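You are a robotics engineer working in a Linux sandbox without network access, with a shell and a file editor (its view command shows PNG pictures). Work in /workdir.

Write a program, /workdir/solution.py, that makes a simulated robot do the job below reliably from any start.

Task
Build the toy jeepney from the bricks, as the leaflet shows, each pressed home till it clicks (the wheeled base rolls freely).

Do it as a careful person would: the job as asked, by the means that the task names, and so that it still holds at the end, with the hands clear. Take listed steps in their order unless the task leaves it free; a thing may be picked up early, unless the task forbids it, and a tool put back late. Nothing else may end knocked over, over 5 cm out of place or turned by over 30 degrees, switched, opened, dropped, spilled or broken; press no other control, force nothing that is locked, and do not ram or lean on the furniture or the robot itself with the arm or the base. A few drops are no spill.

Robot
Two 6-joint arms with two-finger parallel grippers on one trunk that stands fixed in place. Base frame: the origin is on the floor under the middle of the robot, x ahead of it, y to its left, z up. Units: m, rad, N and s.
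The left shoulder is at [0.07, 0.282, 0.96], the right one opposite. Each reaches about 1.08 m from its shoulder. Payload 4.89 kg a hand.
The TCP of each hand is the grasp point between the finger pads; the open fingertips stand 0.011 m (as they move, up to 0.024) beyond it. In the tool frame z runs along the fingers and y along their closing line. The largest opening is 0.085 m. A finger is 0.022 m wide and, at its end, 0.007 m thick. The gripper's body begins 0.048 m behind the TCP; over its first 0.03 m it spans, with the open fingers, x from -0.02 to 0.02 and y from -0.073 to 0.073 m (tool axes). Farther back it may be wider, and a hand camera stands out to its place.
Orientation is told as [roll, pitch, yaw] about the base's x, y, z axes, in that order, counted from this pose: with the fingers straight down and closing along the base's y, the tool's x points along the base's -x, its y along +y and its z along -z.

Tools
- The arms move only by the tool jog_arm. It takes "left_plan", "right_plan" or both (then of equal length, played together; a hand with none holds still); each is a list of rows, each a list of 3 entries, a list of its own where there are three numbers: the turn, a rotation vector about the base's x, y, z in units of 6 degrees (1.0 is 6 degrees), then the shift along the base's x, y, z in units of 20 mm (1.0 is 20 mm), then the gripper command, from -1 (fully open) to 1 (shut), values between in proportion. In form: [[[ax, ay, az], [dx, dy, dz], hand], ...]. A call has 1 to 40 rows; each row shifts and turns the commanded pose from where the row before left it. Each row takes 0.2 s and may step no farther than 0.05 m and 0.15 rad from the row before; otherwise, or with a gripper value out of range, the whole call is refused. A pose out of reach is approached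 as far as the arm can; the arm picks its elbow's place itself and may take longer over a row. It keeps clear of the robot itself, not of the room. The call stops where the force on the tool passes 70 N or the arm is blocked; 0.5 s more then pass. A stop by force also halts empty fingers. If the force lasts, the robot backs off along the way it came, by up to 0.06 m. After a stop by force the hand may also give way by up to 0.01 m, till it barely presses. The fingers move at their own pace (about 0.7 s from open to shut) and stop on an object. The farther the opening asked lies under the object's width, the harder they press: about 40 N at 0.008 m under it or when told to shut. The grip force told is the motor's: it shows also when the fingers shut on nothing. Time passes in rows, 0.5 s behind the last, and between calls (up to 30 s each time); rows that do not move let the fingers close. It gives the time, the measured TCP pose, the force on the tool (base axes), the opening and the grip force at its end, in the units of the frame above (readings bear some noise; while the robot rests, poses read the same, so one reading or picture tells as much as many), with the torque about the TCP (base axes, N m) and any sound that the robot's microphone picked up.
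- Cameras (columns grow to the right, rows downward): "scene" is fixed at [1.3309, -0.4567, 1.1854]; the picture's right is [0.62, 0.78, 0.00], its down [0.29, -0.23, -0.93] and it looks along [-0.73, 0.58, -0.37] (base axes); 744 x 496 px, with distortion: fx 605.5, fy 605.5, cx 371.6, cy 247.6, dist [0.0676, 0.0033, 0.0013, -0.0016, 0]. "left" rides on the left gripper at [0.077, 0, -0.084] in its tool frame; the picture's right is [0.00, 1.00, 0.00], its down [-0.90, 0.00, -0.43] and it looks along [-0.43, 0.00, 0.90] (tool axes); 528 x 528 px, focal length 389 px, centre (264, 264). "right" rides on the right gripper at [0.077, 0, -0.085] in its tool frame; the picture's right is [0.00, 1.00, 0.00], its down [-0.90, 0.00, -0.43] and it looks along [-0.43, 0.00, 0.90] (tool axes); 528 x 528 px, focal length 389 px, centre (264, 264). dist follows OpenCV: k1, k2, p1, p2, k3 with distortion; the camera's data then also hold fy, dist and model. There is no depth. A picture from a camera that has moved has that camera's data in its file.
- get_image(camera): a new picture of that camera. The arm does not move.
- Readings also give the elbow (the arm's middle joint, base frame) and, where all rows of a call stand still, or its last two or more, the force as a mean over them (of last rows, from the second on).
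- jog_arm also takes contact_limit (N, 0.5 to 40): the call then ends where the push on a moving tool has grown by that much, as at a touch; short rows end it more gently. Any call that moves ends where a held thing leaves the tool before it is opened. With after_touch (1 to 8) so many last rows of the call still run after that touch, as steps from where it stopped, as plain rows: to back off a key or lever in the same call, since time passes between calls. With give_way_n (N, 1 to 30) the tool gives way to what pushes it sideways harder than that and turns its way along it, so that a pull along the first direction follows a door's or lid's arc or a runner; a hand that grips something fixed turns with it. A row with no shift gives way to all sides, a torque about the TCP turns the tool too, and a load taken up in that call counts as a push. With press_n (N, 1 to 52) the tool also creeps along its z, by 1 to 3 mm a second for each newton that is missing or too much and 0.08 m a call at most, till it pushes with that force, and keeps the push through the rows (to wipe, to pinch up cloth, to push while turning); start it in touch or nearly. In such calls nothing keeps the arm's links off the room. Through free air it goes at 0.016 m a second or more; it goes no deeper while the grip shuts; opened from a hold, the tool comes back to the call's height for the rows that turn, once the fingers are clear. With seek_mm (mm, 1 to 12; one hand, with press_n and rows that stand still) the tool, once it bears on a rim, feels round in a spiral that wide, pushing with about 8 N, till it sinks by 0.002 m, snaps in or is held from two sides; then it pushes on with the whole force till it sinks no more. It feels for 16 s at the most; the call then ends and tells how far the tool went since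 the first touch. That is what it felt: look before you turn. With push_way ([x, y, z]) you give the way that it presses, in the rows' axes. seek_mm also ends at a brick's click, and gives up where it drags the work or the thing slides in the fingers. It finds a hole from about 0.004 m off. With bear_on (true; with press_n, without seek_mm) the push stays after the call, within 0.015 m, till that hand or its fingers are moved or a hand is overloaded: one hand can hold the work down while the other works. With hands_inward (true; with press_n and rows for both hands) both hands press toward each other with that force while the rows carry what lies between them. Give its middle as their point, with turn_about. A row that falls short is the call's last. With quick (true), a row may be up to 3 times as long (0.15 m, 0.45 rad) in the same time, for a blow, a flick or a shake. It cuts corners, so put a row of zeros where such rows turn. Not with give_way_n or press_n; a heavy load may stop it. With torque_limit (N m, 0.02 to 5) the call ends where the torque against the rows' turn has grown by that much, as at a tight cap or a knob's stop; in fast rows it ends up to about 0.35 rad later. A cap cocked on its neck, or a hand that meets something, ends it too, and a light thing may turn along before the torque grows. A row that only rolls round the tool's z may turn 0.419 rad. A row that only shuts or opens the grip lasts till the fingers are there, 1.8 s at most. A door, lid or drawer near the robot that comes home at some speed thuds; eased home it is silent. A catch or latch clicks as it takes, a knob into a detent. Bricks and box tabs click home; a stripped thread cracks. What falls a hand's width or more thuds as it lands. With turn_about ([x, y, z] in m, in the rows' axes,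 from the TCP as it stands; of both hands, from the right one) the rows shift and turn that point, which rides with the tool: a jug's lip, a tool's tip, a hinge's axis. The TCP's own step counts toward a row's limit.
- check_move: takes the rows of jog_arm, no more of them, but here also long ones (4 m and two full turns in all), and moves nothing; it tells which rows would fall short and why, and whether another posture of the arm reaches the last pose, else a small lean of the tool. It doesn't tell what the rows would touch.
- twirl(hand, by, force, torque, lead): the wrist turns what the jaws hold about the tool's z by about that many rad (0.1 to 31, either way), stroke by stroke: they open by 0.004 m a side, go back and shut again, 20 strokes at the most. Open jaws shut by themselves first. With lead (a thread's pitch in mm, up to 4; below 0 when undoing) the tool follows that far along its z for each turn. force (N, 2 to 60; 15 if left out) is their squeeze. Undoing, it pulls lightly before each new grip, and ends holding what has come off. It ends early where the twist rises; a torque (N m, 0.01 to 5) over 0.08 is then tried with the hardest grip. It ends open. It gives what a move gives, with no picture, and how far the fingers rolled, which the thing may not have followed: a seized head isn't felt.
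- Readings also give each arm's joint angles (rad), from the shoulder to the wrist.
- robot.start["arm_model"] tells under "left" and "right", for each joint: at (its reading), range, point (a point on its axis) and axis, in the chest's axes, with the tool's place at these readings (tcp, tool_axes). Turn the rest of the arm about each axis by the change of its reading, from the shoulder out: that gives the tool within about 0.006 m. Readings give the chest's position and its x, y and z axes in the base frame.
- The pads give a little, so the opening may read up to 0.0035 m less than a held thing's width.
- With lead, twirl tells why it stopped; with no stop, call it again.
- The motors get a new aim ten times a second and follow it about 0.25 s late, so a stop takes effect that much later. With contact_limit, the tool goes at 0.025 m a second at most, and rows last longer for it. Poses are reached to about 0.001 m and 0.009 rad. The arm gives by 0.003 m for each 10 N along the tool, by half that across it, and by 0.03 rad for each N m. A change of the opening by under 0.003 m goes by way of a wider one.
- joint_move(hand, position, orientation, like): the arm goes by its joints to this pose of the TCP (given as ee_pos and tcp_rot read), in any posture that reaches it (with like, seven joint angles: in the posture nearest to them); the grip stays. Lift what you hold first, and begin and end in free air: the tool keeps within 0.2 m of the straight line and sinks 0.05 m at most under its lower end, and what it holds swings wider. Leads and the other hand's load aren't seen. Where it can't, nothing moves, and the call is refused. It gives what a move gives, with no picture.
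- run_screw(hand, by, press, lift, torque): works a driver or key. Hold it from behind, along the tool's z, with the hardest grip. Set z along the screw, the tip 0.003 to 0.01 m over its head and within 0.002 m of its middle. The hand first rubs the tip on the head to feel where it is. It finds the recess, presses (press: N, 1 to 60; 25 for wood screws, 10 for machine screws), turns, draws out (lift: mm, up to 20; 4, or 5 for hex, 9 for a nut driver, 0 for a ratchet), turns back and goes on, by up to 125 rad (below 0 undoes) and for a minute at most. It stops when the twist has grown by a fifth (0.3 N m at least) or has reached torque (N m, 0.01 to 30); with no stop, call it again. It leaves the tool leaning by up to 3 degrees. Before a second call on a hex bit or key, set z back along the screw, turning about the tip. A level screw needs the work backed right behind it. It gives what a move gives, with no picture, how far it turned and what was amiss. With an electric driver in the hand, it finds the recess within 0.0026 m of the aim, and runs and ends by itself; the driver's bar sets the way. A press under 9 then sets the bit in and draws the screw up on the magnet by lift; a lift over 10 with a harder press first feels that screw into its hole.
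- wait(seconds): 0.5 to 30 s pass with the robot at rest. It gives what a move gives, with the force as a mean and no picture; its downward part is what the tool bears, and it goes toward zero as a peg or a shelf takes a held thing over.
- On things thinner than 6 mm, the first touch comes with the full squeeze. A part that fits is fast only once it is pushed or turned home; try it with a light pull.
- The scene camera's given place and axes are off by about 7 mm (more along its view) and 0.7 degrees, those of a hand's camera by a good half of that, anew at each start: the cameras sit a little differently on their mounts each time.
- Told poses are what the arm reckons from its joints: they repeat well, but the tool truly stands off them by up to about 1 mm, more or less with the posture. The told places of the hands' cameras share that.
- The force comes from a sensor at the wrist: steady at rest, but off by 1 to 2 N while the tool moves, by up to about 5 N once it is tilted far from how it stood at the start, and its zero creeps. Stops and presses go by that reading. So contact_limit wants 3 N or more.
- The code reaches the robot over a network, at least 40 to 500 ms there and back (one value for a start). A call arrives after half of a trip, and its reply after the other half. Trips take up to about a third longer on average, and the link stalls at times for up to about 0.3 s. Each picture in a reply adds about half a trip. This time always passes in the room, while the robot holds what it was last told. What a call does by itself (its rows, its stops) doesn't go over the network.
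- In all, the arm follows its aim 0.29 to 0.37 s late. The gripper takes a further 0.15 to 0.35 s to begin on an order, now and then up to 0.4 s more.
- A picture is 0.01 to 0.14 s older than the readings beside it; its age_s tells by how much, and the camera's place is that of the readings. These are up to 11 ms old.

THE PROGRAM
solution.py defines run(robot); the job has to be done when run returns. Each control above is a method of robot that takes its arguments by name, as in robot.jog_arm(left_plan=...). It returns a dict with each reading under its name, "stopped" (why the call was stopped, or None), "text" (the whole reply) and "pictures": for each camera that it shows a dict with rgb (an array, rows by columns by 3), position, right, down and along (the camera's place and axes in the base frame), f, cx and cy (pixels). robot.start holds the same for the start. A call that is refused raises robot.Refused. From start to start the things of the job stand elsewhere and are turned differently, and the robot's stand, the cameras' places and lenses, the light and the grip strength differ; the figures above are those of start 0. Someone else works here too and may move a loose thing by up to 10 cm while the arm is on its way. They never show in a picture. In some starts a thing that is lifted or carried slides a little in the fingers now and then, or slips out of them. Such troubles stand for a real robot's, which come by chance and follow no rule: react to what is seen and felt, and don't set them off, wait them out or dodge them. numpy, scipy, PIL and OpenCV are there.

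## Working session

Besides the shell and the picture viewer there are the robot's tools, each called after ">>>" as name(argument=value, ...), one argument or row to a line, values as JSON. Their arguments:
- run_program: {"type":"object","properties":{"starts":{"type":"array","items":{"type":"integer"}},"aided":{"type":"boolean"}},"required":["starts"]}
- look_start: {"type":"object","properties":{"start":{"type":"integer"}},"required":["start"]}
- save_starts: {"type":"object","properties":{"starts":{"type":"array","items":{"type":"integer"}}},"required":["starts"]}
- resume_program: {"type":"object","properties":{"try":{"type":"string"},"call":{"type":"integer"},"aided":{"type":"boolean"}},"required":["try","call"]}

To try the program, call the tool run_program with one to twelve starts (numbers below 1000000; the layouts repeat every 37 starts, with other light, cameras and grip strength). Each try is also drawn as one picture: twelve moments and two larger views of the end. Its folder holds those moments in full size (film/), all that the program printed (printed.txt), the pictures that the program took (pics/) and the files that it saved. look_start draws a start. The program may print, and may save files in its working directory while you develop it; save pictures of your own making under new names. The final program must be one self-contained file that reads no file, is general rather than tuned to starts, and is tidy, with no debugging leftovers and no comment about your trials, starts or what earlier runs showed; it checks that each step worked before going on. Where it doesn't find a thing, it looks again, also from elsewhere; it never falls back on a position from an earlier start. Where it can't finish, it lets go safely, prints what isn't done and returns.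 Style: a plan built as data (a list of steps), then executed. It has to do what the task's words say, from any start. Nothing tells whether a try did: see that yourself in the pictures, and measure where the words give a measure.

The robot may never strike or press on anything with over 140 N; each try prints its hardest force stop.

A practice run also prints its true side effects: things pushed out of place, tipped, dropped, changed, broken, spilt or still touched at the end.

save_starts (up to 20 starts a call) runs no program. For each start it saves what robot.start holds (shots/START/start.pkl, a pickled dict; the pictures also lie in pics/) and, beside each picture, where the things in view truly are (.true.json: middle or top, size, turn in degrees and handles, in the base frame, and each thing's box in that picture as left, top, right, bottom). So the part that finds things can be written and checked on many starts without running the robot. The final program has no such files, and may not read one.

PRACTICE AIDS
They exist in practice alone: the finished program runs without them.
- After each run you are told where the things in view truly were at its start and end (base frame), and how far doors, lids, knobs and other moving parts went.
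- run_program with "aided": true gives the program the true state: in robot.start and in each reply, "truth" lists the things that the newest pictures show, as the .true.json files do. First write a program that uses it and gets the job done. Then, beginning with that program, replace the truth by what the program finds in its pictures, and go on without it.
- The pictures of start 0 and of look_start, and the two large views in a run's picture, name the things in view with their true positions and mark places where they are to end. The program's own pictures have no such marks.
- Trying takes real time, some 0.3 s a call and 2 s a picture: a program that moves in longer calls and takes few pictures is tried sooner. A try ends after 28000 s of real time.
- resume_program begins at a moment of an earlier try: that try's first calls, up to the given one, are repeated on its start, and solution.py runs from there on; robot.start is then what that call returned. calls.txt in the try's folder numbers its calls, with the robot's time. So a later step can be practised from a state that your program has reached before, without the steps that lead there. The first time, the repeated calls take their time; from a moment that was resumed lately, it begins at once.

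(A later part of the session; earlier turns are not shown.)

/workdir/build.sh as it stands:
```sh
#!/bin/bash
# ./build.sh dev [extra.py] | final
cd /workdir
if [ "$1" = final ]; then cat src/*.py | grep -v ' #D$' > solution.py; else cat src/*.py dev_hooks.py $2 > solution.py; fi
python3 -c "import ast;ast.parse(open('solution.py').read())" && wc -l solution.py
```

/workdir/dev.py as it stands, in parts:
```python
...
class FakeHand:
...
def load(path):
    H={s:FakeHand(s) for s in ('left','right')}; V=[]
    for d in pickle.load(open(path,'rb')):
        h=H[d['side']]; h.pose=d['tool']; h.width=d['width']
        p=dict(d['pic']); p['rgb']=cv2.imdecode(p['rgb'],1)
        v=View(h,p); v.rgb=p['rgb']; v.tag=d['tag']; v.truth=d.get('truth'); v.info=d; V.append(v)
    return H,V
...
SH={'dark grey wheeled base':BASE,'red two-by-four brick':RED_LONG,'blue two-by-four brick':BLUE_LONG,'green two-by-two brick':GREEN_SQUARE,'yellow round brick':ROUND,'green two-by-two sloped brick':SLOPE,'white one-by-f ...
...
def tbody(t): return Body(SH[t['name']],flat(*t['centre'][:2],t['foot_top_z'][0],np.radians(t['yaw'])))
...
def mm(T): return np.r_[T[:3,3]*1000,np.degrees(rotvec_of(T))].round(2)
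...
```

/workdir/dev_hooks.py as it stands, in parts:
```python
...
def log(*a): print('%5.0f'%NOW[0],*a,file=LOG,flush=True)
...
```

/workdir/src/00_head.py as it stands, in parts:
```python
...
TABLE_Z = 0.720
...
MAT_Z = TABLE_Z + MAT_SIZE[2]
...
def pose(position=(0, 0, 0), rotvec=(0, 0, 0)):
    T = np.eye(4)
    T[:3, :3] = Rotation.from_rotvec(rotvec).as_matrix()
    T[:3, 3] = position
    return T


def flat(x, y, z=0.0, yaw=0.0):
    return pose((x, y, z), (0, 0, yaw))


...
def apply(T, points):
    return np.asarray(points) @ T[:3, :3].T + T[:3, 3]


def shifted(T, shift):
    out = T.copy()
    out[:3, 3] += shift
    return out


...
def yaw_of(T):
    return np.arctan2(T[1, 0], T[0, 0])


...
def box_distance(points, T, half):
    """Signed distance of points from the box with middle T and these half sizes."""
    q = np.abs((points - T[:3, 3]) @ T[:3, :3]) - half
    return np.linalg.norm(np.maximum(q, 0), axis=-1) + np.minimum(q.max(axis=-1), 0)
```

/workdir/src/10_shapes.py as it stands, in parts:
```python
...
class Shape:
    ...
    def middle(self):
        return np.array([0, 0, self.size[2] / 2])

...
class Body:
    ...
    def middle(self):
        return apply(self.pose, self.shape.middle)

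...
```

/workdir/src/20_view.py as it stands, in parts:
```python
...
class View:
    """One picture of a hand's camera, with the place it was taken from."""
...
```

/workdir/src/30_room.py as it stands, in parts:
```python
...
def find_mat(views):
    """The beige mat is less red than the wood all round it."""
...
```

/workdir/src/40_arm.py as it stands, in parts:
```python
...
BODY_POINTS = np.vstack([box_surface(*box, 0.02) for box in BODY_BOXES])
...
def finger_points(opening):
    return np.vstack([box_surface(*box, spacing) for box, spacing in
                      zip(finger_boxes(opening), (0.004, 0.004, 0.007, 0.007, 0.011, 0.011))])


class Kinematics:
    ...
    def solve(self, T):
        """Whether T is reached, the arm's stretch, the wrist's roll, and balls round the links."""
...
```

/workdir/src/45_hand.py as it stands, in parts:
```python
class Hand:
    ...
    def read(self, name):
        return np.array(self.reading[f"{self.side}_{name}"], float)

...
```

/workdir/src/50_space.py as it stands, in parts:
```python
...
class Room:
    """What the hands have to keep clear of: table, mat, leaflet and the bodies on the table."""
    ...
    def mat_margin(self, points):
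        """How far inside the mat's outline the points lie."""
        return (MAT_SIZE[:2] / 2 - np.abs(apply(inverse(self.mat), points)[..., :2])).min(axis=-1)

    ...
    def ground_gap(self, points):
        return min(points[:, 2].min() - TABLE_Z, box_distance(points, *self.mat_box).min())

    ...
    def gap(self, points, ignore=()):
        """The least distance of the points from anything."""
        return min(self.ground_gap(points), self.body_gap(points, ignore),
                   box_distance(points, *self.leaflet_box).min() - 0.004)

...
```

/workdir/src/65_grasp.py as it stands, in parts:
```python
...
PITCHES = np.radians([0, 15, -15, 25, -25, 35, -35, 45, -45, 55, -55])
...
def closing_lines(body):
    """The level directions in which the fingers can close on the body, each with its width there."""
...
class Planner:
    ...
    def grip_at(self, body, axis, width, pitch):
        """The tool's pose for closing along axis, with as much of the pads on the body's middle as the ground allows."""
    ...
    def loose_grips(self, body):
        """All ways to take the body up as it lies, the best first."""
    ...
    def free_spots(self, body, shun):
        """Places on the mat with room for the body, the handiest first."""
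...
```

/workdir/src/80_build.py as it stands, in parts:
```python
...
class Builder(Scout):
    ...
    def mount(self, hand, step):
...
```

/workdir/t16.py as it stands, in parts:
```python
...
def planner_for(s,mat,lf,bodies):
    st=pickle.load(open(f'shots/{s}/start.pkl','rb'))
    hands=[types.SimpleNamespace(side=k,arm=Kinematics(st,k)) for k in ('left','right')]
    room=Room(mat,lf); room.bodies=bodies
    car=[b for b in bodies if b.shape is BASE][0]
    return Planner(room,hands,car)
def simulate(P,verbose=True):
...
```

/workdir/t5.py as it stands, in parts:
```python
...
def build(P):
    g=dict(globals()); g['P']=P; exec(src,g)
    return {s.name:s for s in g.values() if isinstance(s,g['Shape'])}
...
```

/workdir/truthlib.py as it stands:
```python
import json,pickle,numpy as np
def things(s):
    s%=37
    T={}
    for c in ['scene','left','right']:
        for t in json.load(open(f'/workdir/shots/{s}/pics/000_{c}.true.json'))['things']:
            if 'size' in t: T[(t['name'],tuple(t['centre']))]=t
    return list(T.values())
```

```bash
cd /workdir && for s in 0 2 4 5; do echo "== $s"; grep -v '^ *File\|^    [a-z~^]\|^ *[~^]' runs/013_start$s/log.txt | cut -c1-170; done
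```

```text
== 0
  100 survey 15 bodies; min score 1.33 [array([ 2. ,  4.7,  2.3,  0.3, -0.2,  0. ]), array([-4. , -0.6,  3. , -0.3, -0.2,  0.4])]
  100 STEP 0 red two-by-four brick
  136 inspect red two-by-four brick [np.float64(1.72), np.float64(1.72)] err [ 0.4  0.2 -0.2] tilt 0
  136 move red two-by-four brick left direct tool tilt 0
  141   pre-grasp 0.79 [-0.1 -0.2 -0.1 -0.   0.  -0. ]
  147   width 63.5 of 63.5 39.3
  148   gauge 23 0.75 [-0.1  0.1 -0.3 -0.3 -0.2 -0.1]
  151   gauge 24 0.77 [ 0.   0.4  0.3  0.2 -0.1  0. ]
  151   sight 0.74 [-0.4  0.7 19.9  0.1 -0.   0.1] car err [0.5 0.3 0.5] tilt 0
  154   gauge 25 0.79 [ 0.   0.   0.1 -0.1 -0.1  0. ]
  154   sight 0.76 [ 0.  -0.7  7.  -0.  -0.1  0.1] car err [0.7 0.1 0.6] tilt 0
  157     > stopped in row 6 (left hand): touch
  157   gauge 26 0.79 [ 0.  -0.  -0.  -0.1 -0.   0. ]
  157   sight 0.76 [ 0.1 -0.1  3.6 -0.1  0.1  0. ] car err [0.6 0.3 0.6] tilt 0
  159   press 7 [-1.5 -0.   5.9] 0
  159   gauge 27 0.80 [ 0.  -0.  -0.  -0.  -0.1  0. ]
  159   sight 0.76 [ 0.1 -0.2  3.4 -0.2  0.1  0.1] car err [0.5 0.2 0.5] tilt 0
  162   press 12 [-3.   1.  11.4] 0
  162   gauge 28 0.80 [ 0. -0.  0. -0. -0.  0.]
  162   sight 0.76 [ 0.1 -0.2  3.3 -0.2  0.1  0.1] car err [ 0.4 -0.1  0.5] tilt 0
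  164   press 18 [-4.7  1.5 16.8] 0
  164   gauge 29 0.79 [ 0. -0. -0.  0. -0.  0.]
  164   sight 0.76 [ 0.1 -0.2  3.  -0.3  0.1  0.1] car err [0.4 0.3 0.5] tilt 0
  166     > heard: click
  166   press 26 [-6.3  2.3 22.7] 1
  166   gauge 30 0.79 [-0.  -0.2 -0.1 -0.3 -0.  -0. ]
  166   sight 0.76 [ 0.1 -0.4 -0.  -0.7 -0.   0. ] car err [0.4 0.  0.6] tilt 0
  168   last [-6.2  2.3 29.9] 1
  168   gauge 31 0.80 [ 0.   0.2  0.1  0.2 -0.   0. ]
  168   sight 0.76 [ 0.1 -0.3  0.1 -0.5 -0.   0.1] car err [0.6 0.5 0.6] tilt 0
  173   after 32 0.81 [ 0.2 -0.2  0.1 -0.5 -0.2  0.2] err [ 0.2 -0.  -0.2] tilt 0
  173 STEP 1 red two-by-four brick
  180 inspect red two-by-four brick [np.float64(1.71), np.float64(1.71)] err [ 0.6  0.3 -0.2] tilt 0
  180 move red two-by-four brick left direct tool tilt 0
  185   pre-grasp 0.75 [-0.2 -0.3 -0.1 -0.   0.  -0.1]
  191   width 63.5 of 63.5 39.3
  192   gauge 36 0.72 [-0.1  0.4  0.1  0.3 -0.2 -0.1]
  195     > stopped in row 8 (left hand): the held thing left the tool; the commanded pose is now the measured one
  195 Traceback (most recent call last):
<run_path>.Trouble: the arm did not arrive (stopped in row 8 (left hand): the held thing left the tool; the commanded pose is now the measured one)

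== 2
  112 survey 15 bodies; min score 1.25 [array([-1.1, -1.2, -4.9,  0. , -0.2,  0.1]), array([-2.6, -1.6, -5.7,  0.3, -0.1, -0.1])]
  112 STEP 0 red two-by-four brick
  155 inspect red two-by-four brick [np.float64(1.62), np.float64(1.62)] err [-0.1  1.  -0.3] tilt 0
  155 move red two-by-four brick left direct tool tilt 0
  165   pre-grasp 0.04 [ 0.1  0.2  0.   0.   0.  -0. ]
  169     > stopped in row 8 (left hand): touch
  169 Traceback (most recent call last):
<run_path>.Trouble: the fingers met something

== 4
   98 survey 14 bodies; min score 1.43 [array([ 0.2, -1.5, -0.8,  0.1, -0.3, -0.1]), array([-2.6, -0.3,  4.1,  0.3, -0.1, -0.2])]
   98 STEP 0 red two-by-four brick
  135 inspect red two-by-four brick [np.float64(1.81), np.float64(1.81)] err [ 0.5  0.  -0.3] tilt 0
  135 move red two-by-four brick left direct tool tilt 0
  140   pre-grasp 0.84 [-0.1  0.2 -0.1  0.   0.  -0. ]
  146   width 63.6 of 63.5 19.7
  147   gauge 23 0.86 [-0.1  1.1 -0.2  0.3  0.   0. ]
  153   gauge 24 0.75 [ 0.  -0.1 -0.1 -0.5  0.  -0. ]
  153   sight 0.73 [ 0.5  0.1 19.5 -0.4 -0.1 -0.3] car err [ 0.4 -0.  -0. ] tilt 0
  156   gauge 25 0.76 [ 0.1 -0.   0.2  0.3 -0.1 -0. ]
  156   sight 0.79 [ 0.2 -0.4  6.2  0.6  0.1 -0.3] car err [ 0.5 -0.2  0.1] tilt 0
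  160     > stopped in row 7 (left hand): touch
  160   gauge 26 0.75 [ 0. -0.  0. -0. -0. -0.]
  160   sight 0.79 [ 0.1  0.   3.2  0.  -0.2 -0. ] car err [ 0.6 -0.4  0.3] tilt 0
  163   press 7 [-0.6 -0.3  6.7] 0
  163   gauge 27 0.75 [ 0.  0.  0.  0. -0. -0.]
  163   sight 0.79 [ 0.1  0.1  3.   0.1 -0.2 -0.1] car err [0.5 0.3 0.3] tilt 0
  165   press 12 [-0.8 -1.  10.9] 0
  165   gauge 28 0.75 [ 0.  0.  0.  0. -0. -0.]
  165   sight 0.79 [ 0.1  0.1  2.9  0.1 -0.1 -0.1] car err [0.3 0.3 0.2] tilt 0
  168   press 18 [-0.8 -1.1 16. ] 0
  168   gauge 29 0.77 [ 0.   0.1  1.1  0.  -0.1  0. ]
  168   sight 0.78 [ 0.1  0.3  2.6  0.1 -0.1 -0.1] car err [0.3 0.2 0.2] tilt 0
  170   press 26 [-0.6  0.4 21.1] 0
  170   gauge 30 0.32 [-0.   0.3 -0.5  0.8  0.   0. ]
  170   sight 0.77 [ 0.1  0.3 -3.   0.9 -0.3 -0.1] car err [1.  0.1 0.2] tilt 0
  173   press 36 [-0.2  0.7 33.9] 0
  173   gauge 31 0.32 [-0.  -0.1 -0.2 -0.2  0.  -0. ]
  173   sight 0.76 [ 0.   0.4 -3.4  0.8 -0.5 -0.2] car err [ 0.5 -0.2  0.3] tilt 0
  176     > stopped in row 6 (left hand): the held thing left the tool; the commanded pose is now the measured one
  176   press 46 [-0.2  0.3 41.4] 0
  176   gauge 32 0.23 [ 0.  -0.   0.3  0.5  0.1 -0.1]
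  176   sight 0.52 [ 1.  -0.5 -5.5  1.4 -1.6 -0.1] car err [ 0.2 -0.4  0.3] tilt 0
  178   last [-0.4 -0.7 27.9] 0
  178   gauge 33 0.20 [-0.1 -0.1 -0.3 -0.3  0.1 -0. ]
  178   sight 0.28 [ -0.2  -0.1 -18.9   1.1  -0.8  -0.3] car err [-7.5  2.   0.3] tilt 0
  184   after 34 0.18 [  1.5   2.9 -17.8   6.9  -2.4  -1.5] err [  7.7  -3.7 -18.1] tilt 0
  184 STEP 1 red two-by-four brick
  197 inspect red two-by-four brick [np.float64(1.78), np.float64(1.78)] err [-0.7 -0.4 -1.1] tilt 0
  197 Traceback (most recent call last):
AttributeError: 'NoneType' object has no attribute 'body'

== 5
   88 survey 15 bodies; min score 1.38 [array([-1.5,  0.4, 11.8,  0.4,  0.2,  0. ]), array([ 0.4, -0.8,  3.3,  0. , -0.2, -0.1])]
   88 STEP 0 red two-by-four brick
   88 move wheeled base left [632.  232.3 728.8   0.    0.  164.2] tool tilt 0
  121   pre-grasp 0.85 [0.  0.  0.2 0.1 0.  0. ]
  127   width 63.3 of 63.5 28.3
  128   gauge 21 0.84 [ 0.8  0.2  0.7  0.3 -0.2  0.1]
  130   gauge 22 0.84 [ 0.   0.   0.   0.1  0.  -0. ]
  134     > stopped in row 10 (left hand): touch
  134   set down [-0.8 -0.1 -0.3  0.1  0.   0. ]
  143 inspect red two-by-four brick [np.float64(1.84), np.float64(1.84)] err [-0.5 -0.1 -1.1] tilt 0
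  143 move red two-by-four brick left direct tool tilt 0
  146   pre-grasp 0.93 [ 0.1 -0.3 -0.1 -0.   0.   0. ]
  152   width 63.6 of 63.5 28.6
  154   gauge 26 0.84 [-0.1  0.2 -0.4 -0.2  0.2  0.1]
  156   gauge 27 0.84 [-0.   0.1  0.1 -0.1  0.  -0. ]
  156   sight 0.78 [-0.1 -0.7 20.3  0.  -0.2  0. ] car err [ 0.   0.2 -0.8] tilt 0
  159   gauge 28 0.85 [ 0.   0.1  0.   0.1 -0.   0. ]
  159   sight 0.76 [-0.5 -0.7  6.7  0.1 -0.2  0.1] car err [-0.2 -0.  -0.7] tilt 0
  162     > stopped in row 6 (left hand): touch
  162   gauge 29 0.85 [-0. -0.  0. -0. -0.  0.]
  162   sight 0.75 [ 0.  -0.1  3.5 -0.2  0.4  0.1] car err [-0.2  0.2 -0.8] tilt 0
  164   press 7 [-0.6 -0.1  5.5] 0
  164   gauge 30 0.85 [ 0. -0. -0. -0.  0.  0.]
  164   sight 0.75 [ 0.  -0.1  3.4 -0.3  0.5  0.1] car err [-1.   0.1 -0.7] tilt 0
  166   press 12 [-0.3 -0.  10.9] 0
  166   gauge 31 0.85 [ 0. -0.  0.  0.  0. -0.]
  166   sight 0.74 [ 0.  -0.1  3.2 -0.4  0.6  0.1] car err [-0.2 -0.3 -0.5] tilt 0
  168   press 18 [-0.1  0.7 16.3] 0
  168   gauge 32 0.85 [-0. -0. -0. -0.  0. -0.]
  168   sight 0.76 [ 0.  -0.1  2.7 -0.4  0.8  0.1] car err [-0.3 -0.1 -0.9] tilt 0
  170   press 26 [-0.5  0.3 22.4] 0
  170   gauge 33 0.85 [ 0.  -0.1  0.2 -0.1 -0.3 -0.1]
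  170   sight 0.75 [-0.1 -0.2  0.2 -0.4  0.6 -0. ] car err [-0.3  0.5 -0.7] tilt 0
  172     > heard: click
  172   press 36 [-1.  -0.9 33.1] 1
  172   gauge 34 0.82 [-0.  -0.1  1.8  0.2 -0.1  0. ]
  172   sight 0.74 [-0.  -0.4 -0.4 -0.3  0.1  0. ] car err [-1.   0.2 -0.8] tilt 0
  174   last [-1.4 -1.9 39.4] 1
  174   gauge 35 0.84 [ 0.   0.1  0.5 -0.1  0.   0. ]
  174   sight 0.74 [ 0.  -0.3 -0.1 -0.4 -0.1  0. ] car err [ 0.1  0.3 -0.7] tilt 0
  179   after 36 0.57 [-0.1 -0.2 -0.2  0.  -0.   0.3] err [ 1.8 -0.6 -1.3] tilt 0
  179 STEP 1 red two-by-four brick
  185 inspect red two-by-four brick [np.float64(1.85), np.float64(1.85)] err [-0.4  0.3 -1.1] tilt 0
  185 move red two-by-four brick left [931.9 171.6 729.    0.   -0.  109.7] tool tilt 25
  188   pre-grasp 0.90 [ 0.1  0.3 -0.1 -0.  -0.  -0.1]
  194   width 63.6 of 63.5 28.8
  196     > stopped in row 4 (left hand): the held thing left the tool; the commanded pose is now the measured one
  196 Traceback (most recent call last):
<run_path>.Trouble: the part did not come up
```

```bash
cd /workdir
cat > t17.py <<'EOF'
exec(open('dev.py').read())
import types,json
out={}
for s in range(37):
    st=pickle.load(open(f'shots/{s}/start.pkl','rb')); V=[]
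    for c in ('scene','left','right'):
        p=dict(st['pictures'][c]); h=FakeHand(c); h.width=.085
        if c=='scene':
            K=np.array([[p['f'],0,p['cx']],[0,p.get('fy',p['f']),p['cy']],[0,0,1]]); p['rgb']=cv2.undistort(p['rgb'],K,np.array(p['dist']))
        v=View(h,p)
        if c=='scene': v.maps[("free",h.mount.tobytes())]=np.ones(p['rgb'].shape[:2],np.uint8)
        V.append(v)
    sc,mat=find_mat(V)
    T=things(s); on=[t for t in T if t['name'] in SH and abs(t['foot_top_z'][0]-.729)<.001]; off=[t for t in T if t['name'] in SH and t['foot_top_z'][0]<.721 and t['tilt']==0]
    R=Room(mat,mat)
    print(s,'%.2f'%sc,mm(mat)[[0,1,5]],'on %.0f'%(1000*min(R.mat_margin(np.array(t['centre'])) for t in on)),'off %.0f'%(1000*max([R.mat_margin(np.array(t['centre'])) for t in off]+[-1])),end=' | ')
    out[s]=mat
pickle.dump(out,open('mats.pkl','wb'))
EOF
python3 t17.py
```

```text
0 0.28 [663.84 145.68   0.41] on 8 off -32 | 1 0.42 [666.4   49.68   0.41] on 1 off -53 | 2 0.34 [718.24  -5.36 -44.83] on 10 off -43 | 3 0.36 [657.44  46.48  -0.14] on 0 off -35 | 4 0.36 [666.4  80.4   1.1] on 19 off -0 | 5 0.36 [711.2  150.8   -0.14] on 18 off -18 | 6 0.31 [665.12 148.24  -0.14] on 11 off -34 | 7 0.16 [624.8   71.44  -0.96] on -18 off -12 | 8 0.33 [654.24  50.96   0.41] on 22 off -38 | 9 0.24 [727.84  97.68  -0.14] on 6 off -54 | 10 0.26 [683.68  45.84  -0.14] on -4 off -61 | 11 0.25 [635.68 100.24  -0.69] on 13 off -33 | 12 0.27 [718.24 -15.6  -44.83] on -2 off -28 | 13 0.39 [784.8   -9.2  -45.93] on 21 off -23 | 14 0.34 [760.48  97.68  -0.14] on 6 off -15 | 15 0.42 [711.84 -82.16 -44.83] on 23 off -47 | 16 0.26 [724.64  80.4    1.38] on -1 off -46 | 17 0.22 [855.2  109.84 -46.48] on 8 off -0 | 18 0.26 [717.6  100.24  -0.14] on 2 off -44 | 19 0.24 [636.96 -71.92 -44.55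] on 5 off -27 | 20 0.27 [713.12 -79.6  -44.69] on 21 off -32 | 21 0.37 [647.84 -82.16 -44.83] on 5 off -17 | 22 0.18 [711.84  48.4   -0.14] on -37 off -20 | 23 0.33 [715.68 -11.76 -45.38] on 15 off -34 | 24 0.33 [722.08 -18.16 -45.38] on 21 off -55 | 25 0.14 [768.8  202.64  90.62] on -161 off -12 | 26 0.27 [670.24  47.12  -0.14] on 10 off -19 | 27 0.23 [ 936.48 -207.6    80.31] on -261 off 158 | 28 0.31 [692.64 148.24  -0.14] on 22 off -16 | 29 0.37 [658.08  48.4   -0.14] on 10 off -17 | 30 0.30 [784.8  -11.76 -44.83] on 6 off -44 | 31 0.23 [658.08  49.68  -0.27] on 7 off -35 | 32 0.32 [727.84  49.68   0.14] on 11 off -1000 | 33 0.34 [718.24 -15.6  -43.32] on -1 off -38 | 34 0.26 [791.2   68.24 -45.65] on -0 off -42 | 35 0.21 [654.24  95.12   0.41] on 19 off -34 | 36 0.26 [679.84 100.24   0.14] on 10 off -17 | 
```

```bash
cd /workdir && cat > t18.py <<'EOF'
__name__='x'; exec(open('t16.py').read())
mats=pickle.load(open('mats.pkl','rb')); mats[27]=flat(.7867,.0644,TABLE_Z,-.783); mats[25]=flat(.66,.05,TABLE_Z,0)
def layout(s):
    mat=mats[s]; T=things(s); L=[t for t in T if 'leaf' in t['name']]
    lf=flat(*L[0]['centre'][:2],TABLE_Z,np.radians(L[0]['yaw']))@flat(0,-.096) if L else mat@flat(.02,.185)
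    room=Room(mat,lf); B=[]
    for t in T:
        if t['name'] in SH:
            b=tbody(t)
            if t['tilt']>60: b.pose=b.pose@pose(rotvec=(np.pi/2,0,0))
            b.pose=shifted(b.pose,np.r_[t['centre'][:2]-b.middle[:2],0]); c=apply(b.pose,b.shape.corners)
            b.pose[2,3]+=(MAT_Z if room.mat_margin(c).max()>-.002 else TABLE_Z)-c[:,2].min(); B.append(b)
    return mat,lf,B
if len(sys.argv)>1:
  for s in [int(a) for a in sys.argv[1:]]:
    mat,lf,B=layout(s); print(s,simulate(planner_for(s,mat,lf,B)),flush=True)
EOF
export OMP_NUM_THREADS=1 OPENBLAS_NUM_THREADS=1; (timeout 560 python3 t18.py $(seq 0 2 36) > o1.txt 2>&1 &  timeout 560 python3 t18.py $(seq 1 2 36) > o2.txt 2>&1; wait); cat o1.txt o2.txt | sort -n | sed 's/ [lr]\b!*//g; s/two-by-/2x/g; s/one-by-/1x/g'
```

```text
0 FAIL[yellow round brick [1.042 0.145 0.73 ] tilt 0 0s]
1 (red 2xfou 25>25 1s) FAIL[red 2xfour brick [ 1.03 -0.02  0.73] tilt 0 0s] FAIL[yellow 2xsix plate [0.685 0.155 0.732] tilt 0 0s]
2
3 (red 2xfou 35>35 0s) FAIL[red 2xfour brick [ 1.038 -0.071  0.73 ] tilt 0 0s]
4 FAIL[red 2xfour brick [ 1.014 -0.006  0.739] tilt 0 0s]
5 (CLEAR wheeled base 0>0 0s) (red 2xfou 25>25 0s) (yellow round 55>55 0s) (white window 35>35 0s)
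6 FAIL[red 2xfour brick [1.047 0.063 0.73 ] tilt 0 0s] (white window 15>15 0s) (red 1xtwo 0>0 8s) (red 1xtwo 0>0 3s) (red 1xtwo 0>0 1s) (red 1xtwo 0>0 1s) (red 1xtwo 0>0 2s) (red 1xtwo 0>0 1s) LOOP
7 (CLEAR yellow round 15>15 1s) FAIL[red 2xfour brick [0.989 0.013 0.73 ] tilt 0 0s] (yellow round 25>25 0s) FAIL[yellow 2xsix plate [ 0.617 -0.011  0.732] tilt 0 0s]
8 (yellow round 15>15 1s) FAIL[yellow round brick [ 1.035 -0.036  0.73 ] tilt 0 0s]
9 (blue 2xfou 15>15 0s) (yellow round 35>35 1s) (red 1xtwo 0>0 0s)
10 (blue 2xfou 35>35 0s) (white window 25>25 0s)
11 FAIL[red 2xfour brick [0.973 0.011 0.739] tilt 0 2s]
12 (CLEAR wheeled base 0>0 0s)
13 (red 2xfou 0>0 1s) (blue 2xfou 35>35 1s) (green 2xtwo 15>15 0s) (yellow round 0>0 1s) (white window 25>25 0s)
14 (red 2xfou 15>15 0s) (red 2xfou 15>15 1s) (blue 2xfou 35>35 1s) (white window 15>15 0s)
15 (red 1xtwo 0>0 1s)
16 (CLEAR wheeled base 0>0 2s) (red 2xfou 15>15 0s) (blue 2xfou 35>35 1s)
17 (CLEAR wheeled base 0>0 0s) (red 2xfou 35>35 0s) (red 2xfou 0>0 1s) (blue 2xfou 0>0 1s) (yellow round 0>0 2s) FAIL[yellow round brick [ 1.083 -0.166  0.73 ] tilt 0 0s] (white window 35>35 1s)
18 (CLEAR wheeled base 0>0 0s) (yellow round 15>15 1s) (white window 35>35 0s)
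19 (white window 35>55 0s)
20 (red 2xfou 15>15 0s) (yellow round 0>0 4s) (yellow round 0>0 1s) (yellow round 0>0 3s) (yellow round 0>0 3s) (yellow round 0>0 1s) (yellow round 0>0 3s) LOOP
21 (red 1xtwo 15>15 0s)
22 FAIL[red 2xfour brick [ 1.042 -0.038  0.73 ] tilt 0 0s] (yellow round 25>25 1s) (white window 15>15 0s)
23
24
25
26 (red 2xfou 15>15 0s) (blue 2xfou 25>25 0s) (green sloped 15>15 0s) (white window 15>15 0s)
27 (red 2xfou 15>15 1s) (red 2xfou 15>15 1s) (yellow round 0>0 2s) (yellow round 0>0 0s) (yellow round 0>0 4s) (yellow round 0>0 2s) (yellow round 0>0 1s) (yellow round 0>0 1s) LOOP (yellow round 0>0 1s) (yellow round 0>0 1s) (yellow round 0>0 1s) (yellow round 0>0 1s) (yellow round 0>0 1s) (yellow round 0>0 2s) LOOP (white window 15>15 0s) (white window 35>55 1s) (white window 45>45 0s)
28 (CLEAR wheeled base 0>0 0s) (red 2xfou 35>35 0s)
29 (red 2xfou 15>15 0s) (blue 2xfou 25>25 0s)
30 (CLEAR wheeled base 0>0 0s) (yellow round 0>0 1s) (yellow round 15>15 0s)
31 (red 2xfou 35>35 0s)
32 (white window 35>35 0s) (red 1xtwo 15>15 0s)
33
34 (red 2xfou 35>35 1s) (blue 2xfou 15>15 1s) (yellow round 25>25 1s) (yellow round 15>15 2s) (white window 0>0 0s) FAIL[yellow 2xsix plate [0.471 0.149 0.723] tilt 0 0s]
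35 (red 2xfou 15>15 0s) (green sloped 0>0 0s) (yellow 2xsix 15>15 0s)
36 (red 2xfou 25>25 0s) (blue 2xfou 35>35 0s) FAIL[white window frame [ 1.044 -0.022  0.739] tilt 0 0s]
```

```bash
cd /workdir && cat > t19.py <<'EOF'
A=list(__import__('sys').argv); __import__('sys').argv=A[:1]; exec(open('t18.py').read())
def why(s,xy):
    mat,lf,B=layout(s); P=planner_for(s,mat,lf,B); b=min(B,key=lambda b:np.linalg.norm(b.middle[:2]-xy)); room=P.room
    print(s,b.shape.name,b.middle,'yaw %.0f'%np.degrees(yaw_of(b.pose)),'margin %.3f'%room.mat_margin(b.middle),'grips',len(P.loose_grips(b)),'spots',len(P.free_spots(b,())))
    rows=[]
    for (axis,width),sign,pitch in itertools.product(closing_lines(b),(1,-1),PITCHES):
        T,c=P.grip_at(b,sign*axis,width,pitch)
        if not c: continue
        for h in P.hands:
            r,st,roll,balls=h.arm.solve(T); pts=apply(T,BODY_POINTS)
            rows.append((st,f'  {h.side[0]} w{width*1000:.0f} s{sign} p{np.degrees(pitch):.0f} c{c} st {st:.3f} roll {roll:.2f} r{int(r)} ballz {(balls[:,2]-balls[:,3]).min()-MAT_Z:.3f} leaf {(box_distance(balls[:, :3], *room.leaflet_box) - balls[:, 3]).min():.3f} bodyg {room.ground_gap(pts):.3f} fg {room.gap(apply(T,finger_points(width+.005)),[b]):.4f} {room.ground_gap(apply(T,finger_points(width))):.4f}'))
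    for r in sorted(rows)[:7]: print(r[1])
why(0,(1.042,.145)); why(4,(1.014,-.006)); why(6,(1.047,.063)); why(1,(.685,.155)); why(6,(.329,.147))
EOF
python3 t19.py
```

```text
0 yellow round brick [1.042 0.145 0.73 ] yaw 131 margin -0.068 grips 0 spots 68
  l w16 s-1 p-55 c68 st 0.757 roll 0.14 r1 ballz 0.008 leaf -0.025 bodyg -0.014 fg 0.0014 0.0013
  l w16 s1 p55 c68 st 0.757 roll -3.00 r0 ballz 0.008 leaf -0.025 bodyg 0.015 fg 0.0014 0.0013
  l w16 s-1 p-45 c66 st 0.764 roll 0.17 r1 ballz 0.054 leaf 0.005 bodyg 0.001 fg 0.0014 0.0013
  l w16 s1 p45 c66 st 0.764 roll -2.98 r0 ballz 0.054 leaf 0.005 bodyg 0.034 fg 0.0014 0.0013
  l w16 s-1 p-55 c61 st 0.781 roll 0.60 r1 ballz 0.022 leaf -0.090 bodyg -0.014 fg 0.0014 0.0013
  l w16 s1 p55 c61 st 0.781 roll -2.54 r1 ballz 0.022 leaf -0.090 bodyg 0.015 fg 0.0014 0.0013
  l w16 s1 p55 c68 st 0.781 roll 2.89 r1 ballz 0.010 leaf 0.066 bodyg 0.015 fg 0.0014 0.0013
4 red two-by-four brick [ 1.014 -0.006  0.739] yaw 145 margin -0.036 grips 0 spots 40
  l w32 s1 p55 c127 st 0.786 roll -2.91 r1 ballz 0.013 leaf 0.009 bodyg 0.018 fg 0.0053 0.0050
  l w32 s-1 p-55 c127 st 0.786 roll 0.24 r1 ballz 0.013 leaf 0.009 bodyg -0.011 fg 0.0053 0.0050
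  l w32 s-1 p-45 c126 st 0.793 roll 0.28 r1 ballz 0.059 leaf 0.043 bodyg 0.004 fg 0.0055 0.0052
  l w32 s1 p45 c126 st 0.793 roll -2.86 r1 ballz 0.059 leaf 0.043 bodyg 0.038 fg 0.0055 0.0052
  r w64 s1 p-55 c116 st 0.804 roll -0.56 r1 ballz 0.022 leaf 0.328 bodyg -0.012 fg 0.0021 0.0013
  r w64 s-1 p55 c116 st 0.804 roll 2.58 r1 ballz 0.022 leaf 0.328 bodyg 0.017 fg 0.0021 0.0013
  r w64 s1 p-45 c113 st 0.809 roll -0.63 r1 ballz 0.058 leaf 0.328 bodyg 0.010 fg 0.0010 0.0013
6 red two-by-four brick [1.047 0.063 0.73 ] yaw -119 margin -0.072 grips 0 spots 48
  l w64 s1 p55 c93 st 0.795 roll -2.93 r1 ballz 0.005 leaf 0.010 bodyg 0.011 fg 0.0021 0.0013
  l w64 s-1 p-55 c93 st 0.795 roll 0.21 r1 ballz 0.005 leaf 0.010 bodyg -0.018 fg 0.0021 0.0013
  l w64 s-1 p-45 c89 st 0.801 roll 0.25 r1 ballz 0.051 leaf 0.042 bodyg -0.003 fg 0.0023 0.0013
  l w64 s1 p45 c89 st 0.801 roll -2.89 r1 ballz 0.051 leaf 0.042 bodyg 0.030 fg 0.0023 0.0013
  l w64 s-1 p-35 c91 st 0.819 roll 0.28 r0 ballz 0.067 leaf 0.042 bodyg 0.020 fg 0.0024 0.0013
  l w64 s1 p35 c91 st 0.819 roll -2.87 r0 ballz 0.067 leaf 0.042 bodyg 0.040 fg 0.0024 0.0013
  l w64 s1 p25 c94 st 0.845 roll -2.85 r0 ballz 0.078 leaf 0.060 bodyg 0.047 fg 0.0025 0.0013
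1 yellow two-by-six plate [0.685 0.155 0.732] yaw -115 margin 0.055 grips 12 spots 31
  l w32 s-1 p0 c36 st 0.567 roll -1.34 r1 ballz 0.101 leaf 0.033 bodyg 0.071 fg 0.0018 0.0013
  l w32 s1 p0 c36 st 0.567 roll 1.80 r1 ballz 0.101 leaf 0.033 bodyg 0.071 fg 0.0018 0.0013
  l w32 s-1 p-15 c20 st 0.567 roll -1.43 r1 ballz 0.099 leaf 0.074 bodyg 0.066 fg 0.0018 0.0013
  l w32 s1 p15 c20 st 0.567 roll 1.71 r1 ballz 0.099 leaf 0.074 bodyg 0.066 fg 0.0018 0.0013
  l w32 s-1 p-25 c13 st 0.570 roll -1.49 r1 ballz 0.092 leaf 0.096 bodyg 0.056 fg 0.0018 0.0013
  l w32 s1 p25 c13 st 0.570 roll 1.66 r1 ballz 0.092 leaf 0.096 bodyg 0.061 fg 0.0018 0.0013
  l w32 s1 p-15 c20 st 0.573 roll 1.91 r1 ballz 0.099 leaf -0.010 bodyg 0.066 fg 0.0018 0.0013
6 red one-by-two brick [0.329 0.147 0.728] yaw 87 margin -0.026 grips 17 spots 65
  l w23 s-1 p45 c55 st 0.165 roll -1.28 r0 ballz 0.059 leaf 0.111 bodyg 0.036 fg -0.0017 0.0008
  l w23 s1 p-45 c55 st 0.165 roll 1.86 r0 ballz 0.059 leaf 0.111 bodyg 0.002 fg -0.0017 0.0008
  l w23 s-1 p55 c53 st 0.166 roll -1.06 r0 ballz 0.041 leaf 0.088 bodyg 0.016 fg -0.0015 0.0010
  l w23 s1 p-55 c53 st 0.166 roll 2.08 r0 ballz 0.041 leaf 0.088 bodyg -0.013 fg -0.0015 0.0010
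  l w23 s1 p-35 c50 st 0.173 roll 1.67 r0 ballz 0.074 leaf 0.142 bodyg 0.027 fg -0.0007 0.0007
  l w23 s-1 p35 c50 st 0.173 roll -1.47 r0 ballz 0.074 leaf 0.142 bodyg 0.046 fg -0.0007 0.0007
  l w32 s-1 p35 c54 st 0.185 roll 2.62 r0 ballz 0.072 leaf 0.243 bodyg 0.053 fg 0.0003 0.0013
```

```bash
cd /workdir && python3 -c "
import pickle,numpy as np
st=pickle.load(open('shots/0/start.pkl','rb'))
for k,v in st['arm_model']['left'].items(): print(k,np.round(v,3).tolist())
print(np.round(st['arm_model']['right']['range'],3).tolist())
"; grep -n "ROLL_LIMIT\|check_move" -r *.py src | grep -v solution | head; ls runs/00[4-7]_start0; grep -n -i "roll\|short" runs/00[4-8]*/printed.txt | head -20
```

```text
at [-0.072, 0.138, 0.0, 1.79, 1.928, 1.57, -0.072]
range [[-2.967, 2.967], [-1.658, 1.955], [0.0, 0.0], [0.035, 2.862], [-1.152, 4.765], [-2.967, 2.967], [-3.054, 3.054]]
point [[0.06, 0.42, 0.0], [0.07, 0.282, 0.0], [0.07, 0.282, 0.0], [0.119, 0.417, 0.421], [0.485, 0.444, 0.284], [0.494, 0.317, 0.284], [0.594, 0.324, 0.184]]
axis [[0.0, 0.0, -1.0], [-0.072, 0.997, 0.0], [0.0, 0.0, 0.0], [-0.072, 0.997, 0.0], [0.072, -0.997, 0.0], [0.997, 0.072, 0.0], [-0.0, 0.0, 1.0]]
src/40_arm.py:6:ROLL_LIMIT = 2.95
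src/40_arm.py:69:        reached = 0.30 < stretch < 0.811 and abs(z @ across) < 0.9 and abs(roll) < ROLL_LIMIT
src/65_grasp.py:52:        return (needed < stretch and abs(roll) < ROLL_LIMIT - 0.2
runs/004_start0:
calls.txt
film
film.png
pics
printed.txt
solution.py

runs/005_start0:
calls.txt
film
film.png
pics
printed.txt
solution.py

runs/006_start0:
calls.txt
film
film.png
pics
printed.txt
solution.py

runs/007_start0:
calls.txt
film
film.png
pics
printed.txt
solution.pyTraceback (most recent call last):
  File "<string>", line 4, in <module>
    for k,v in st['arm_model']['left'].items(): print(k,np.round(v,3).tolist())
                                                        ~~~~~~~~^^^^^
    return _wrapfunc(a, 'round', decimals=decimals, out=out)
    return _wrapit(obj, method, *args, **kwds)
    result = getattr(arr, method)(*args, **kwds)
numpy._core._exceptions._UFuncOutputCastingError: Cannot cast ufunc 'multiply' output from dtype('float64') to dtype('bool') with casting rule 'same_kind'
```

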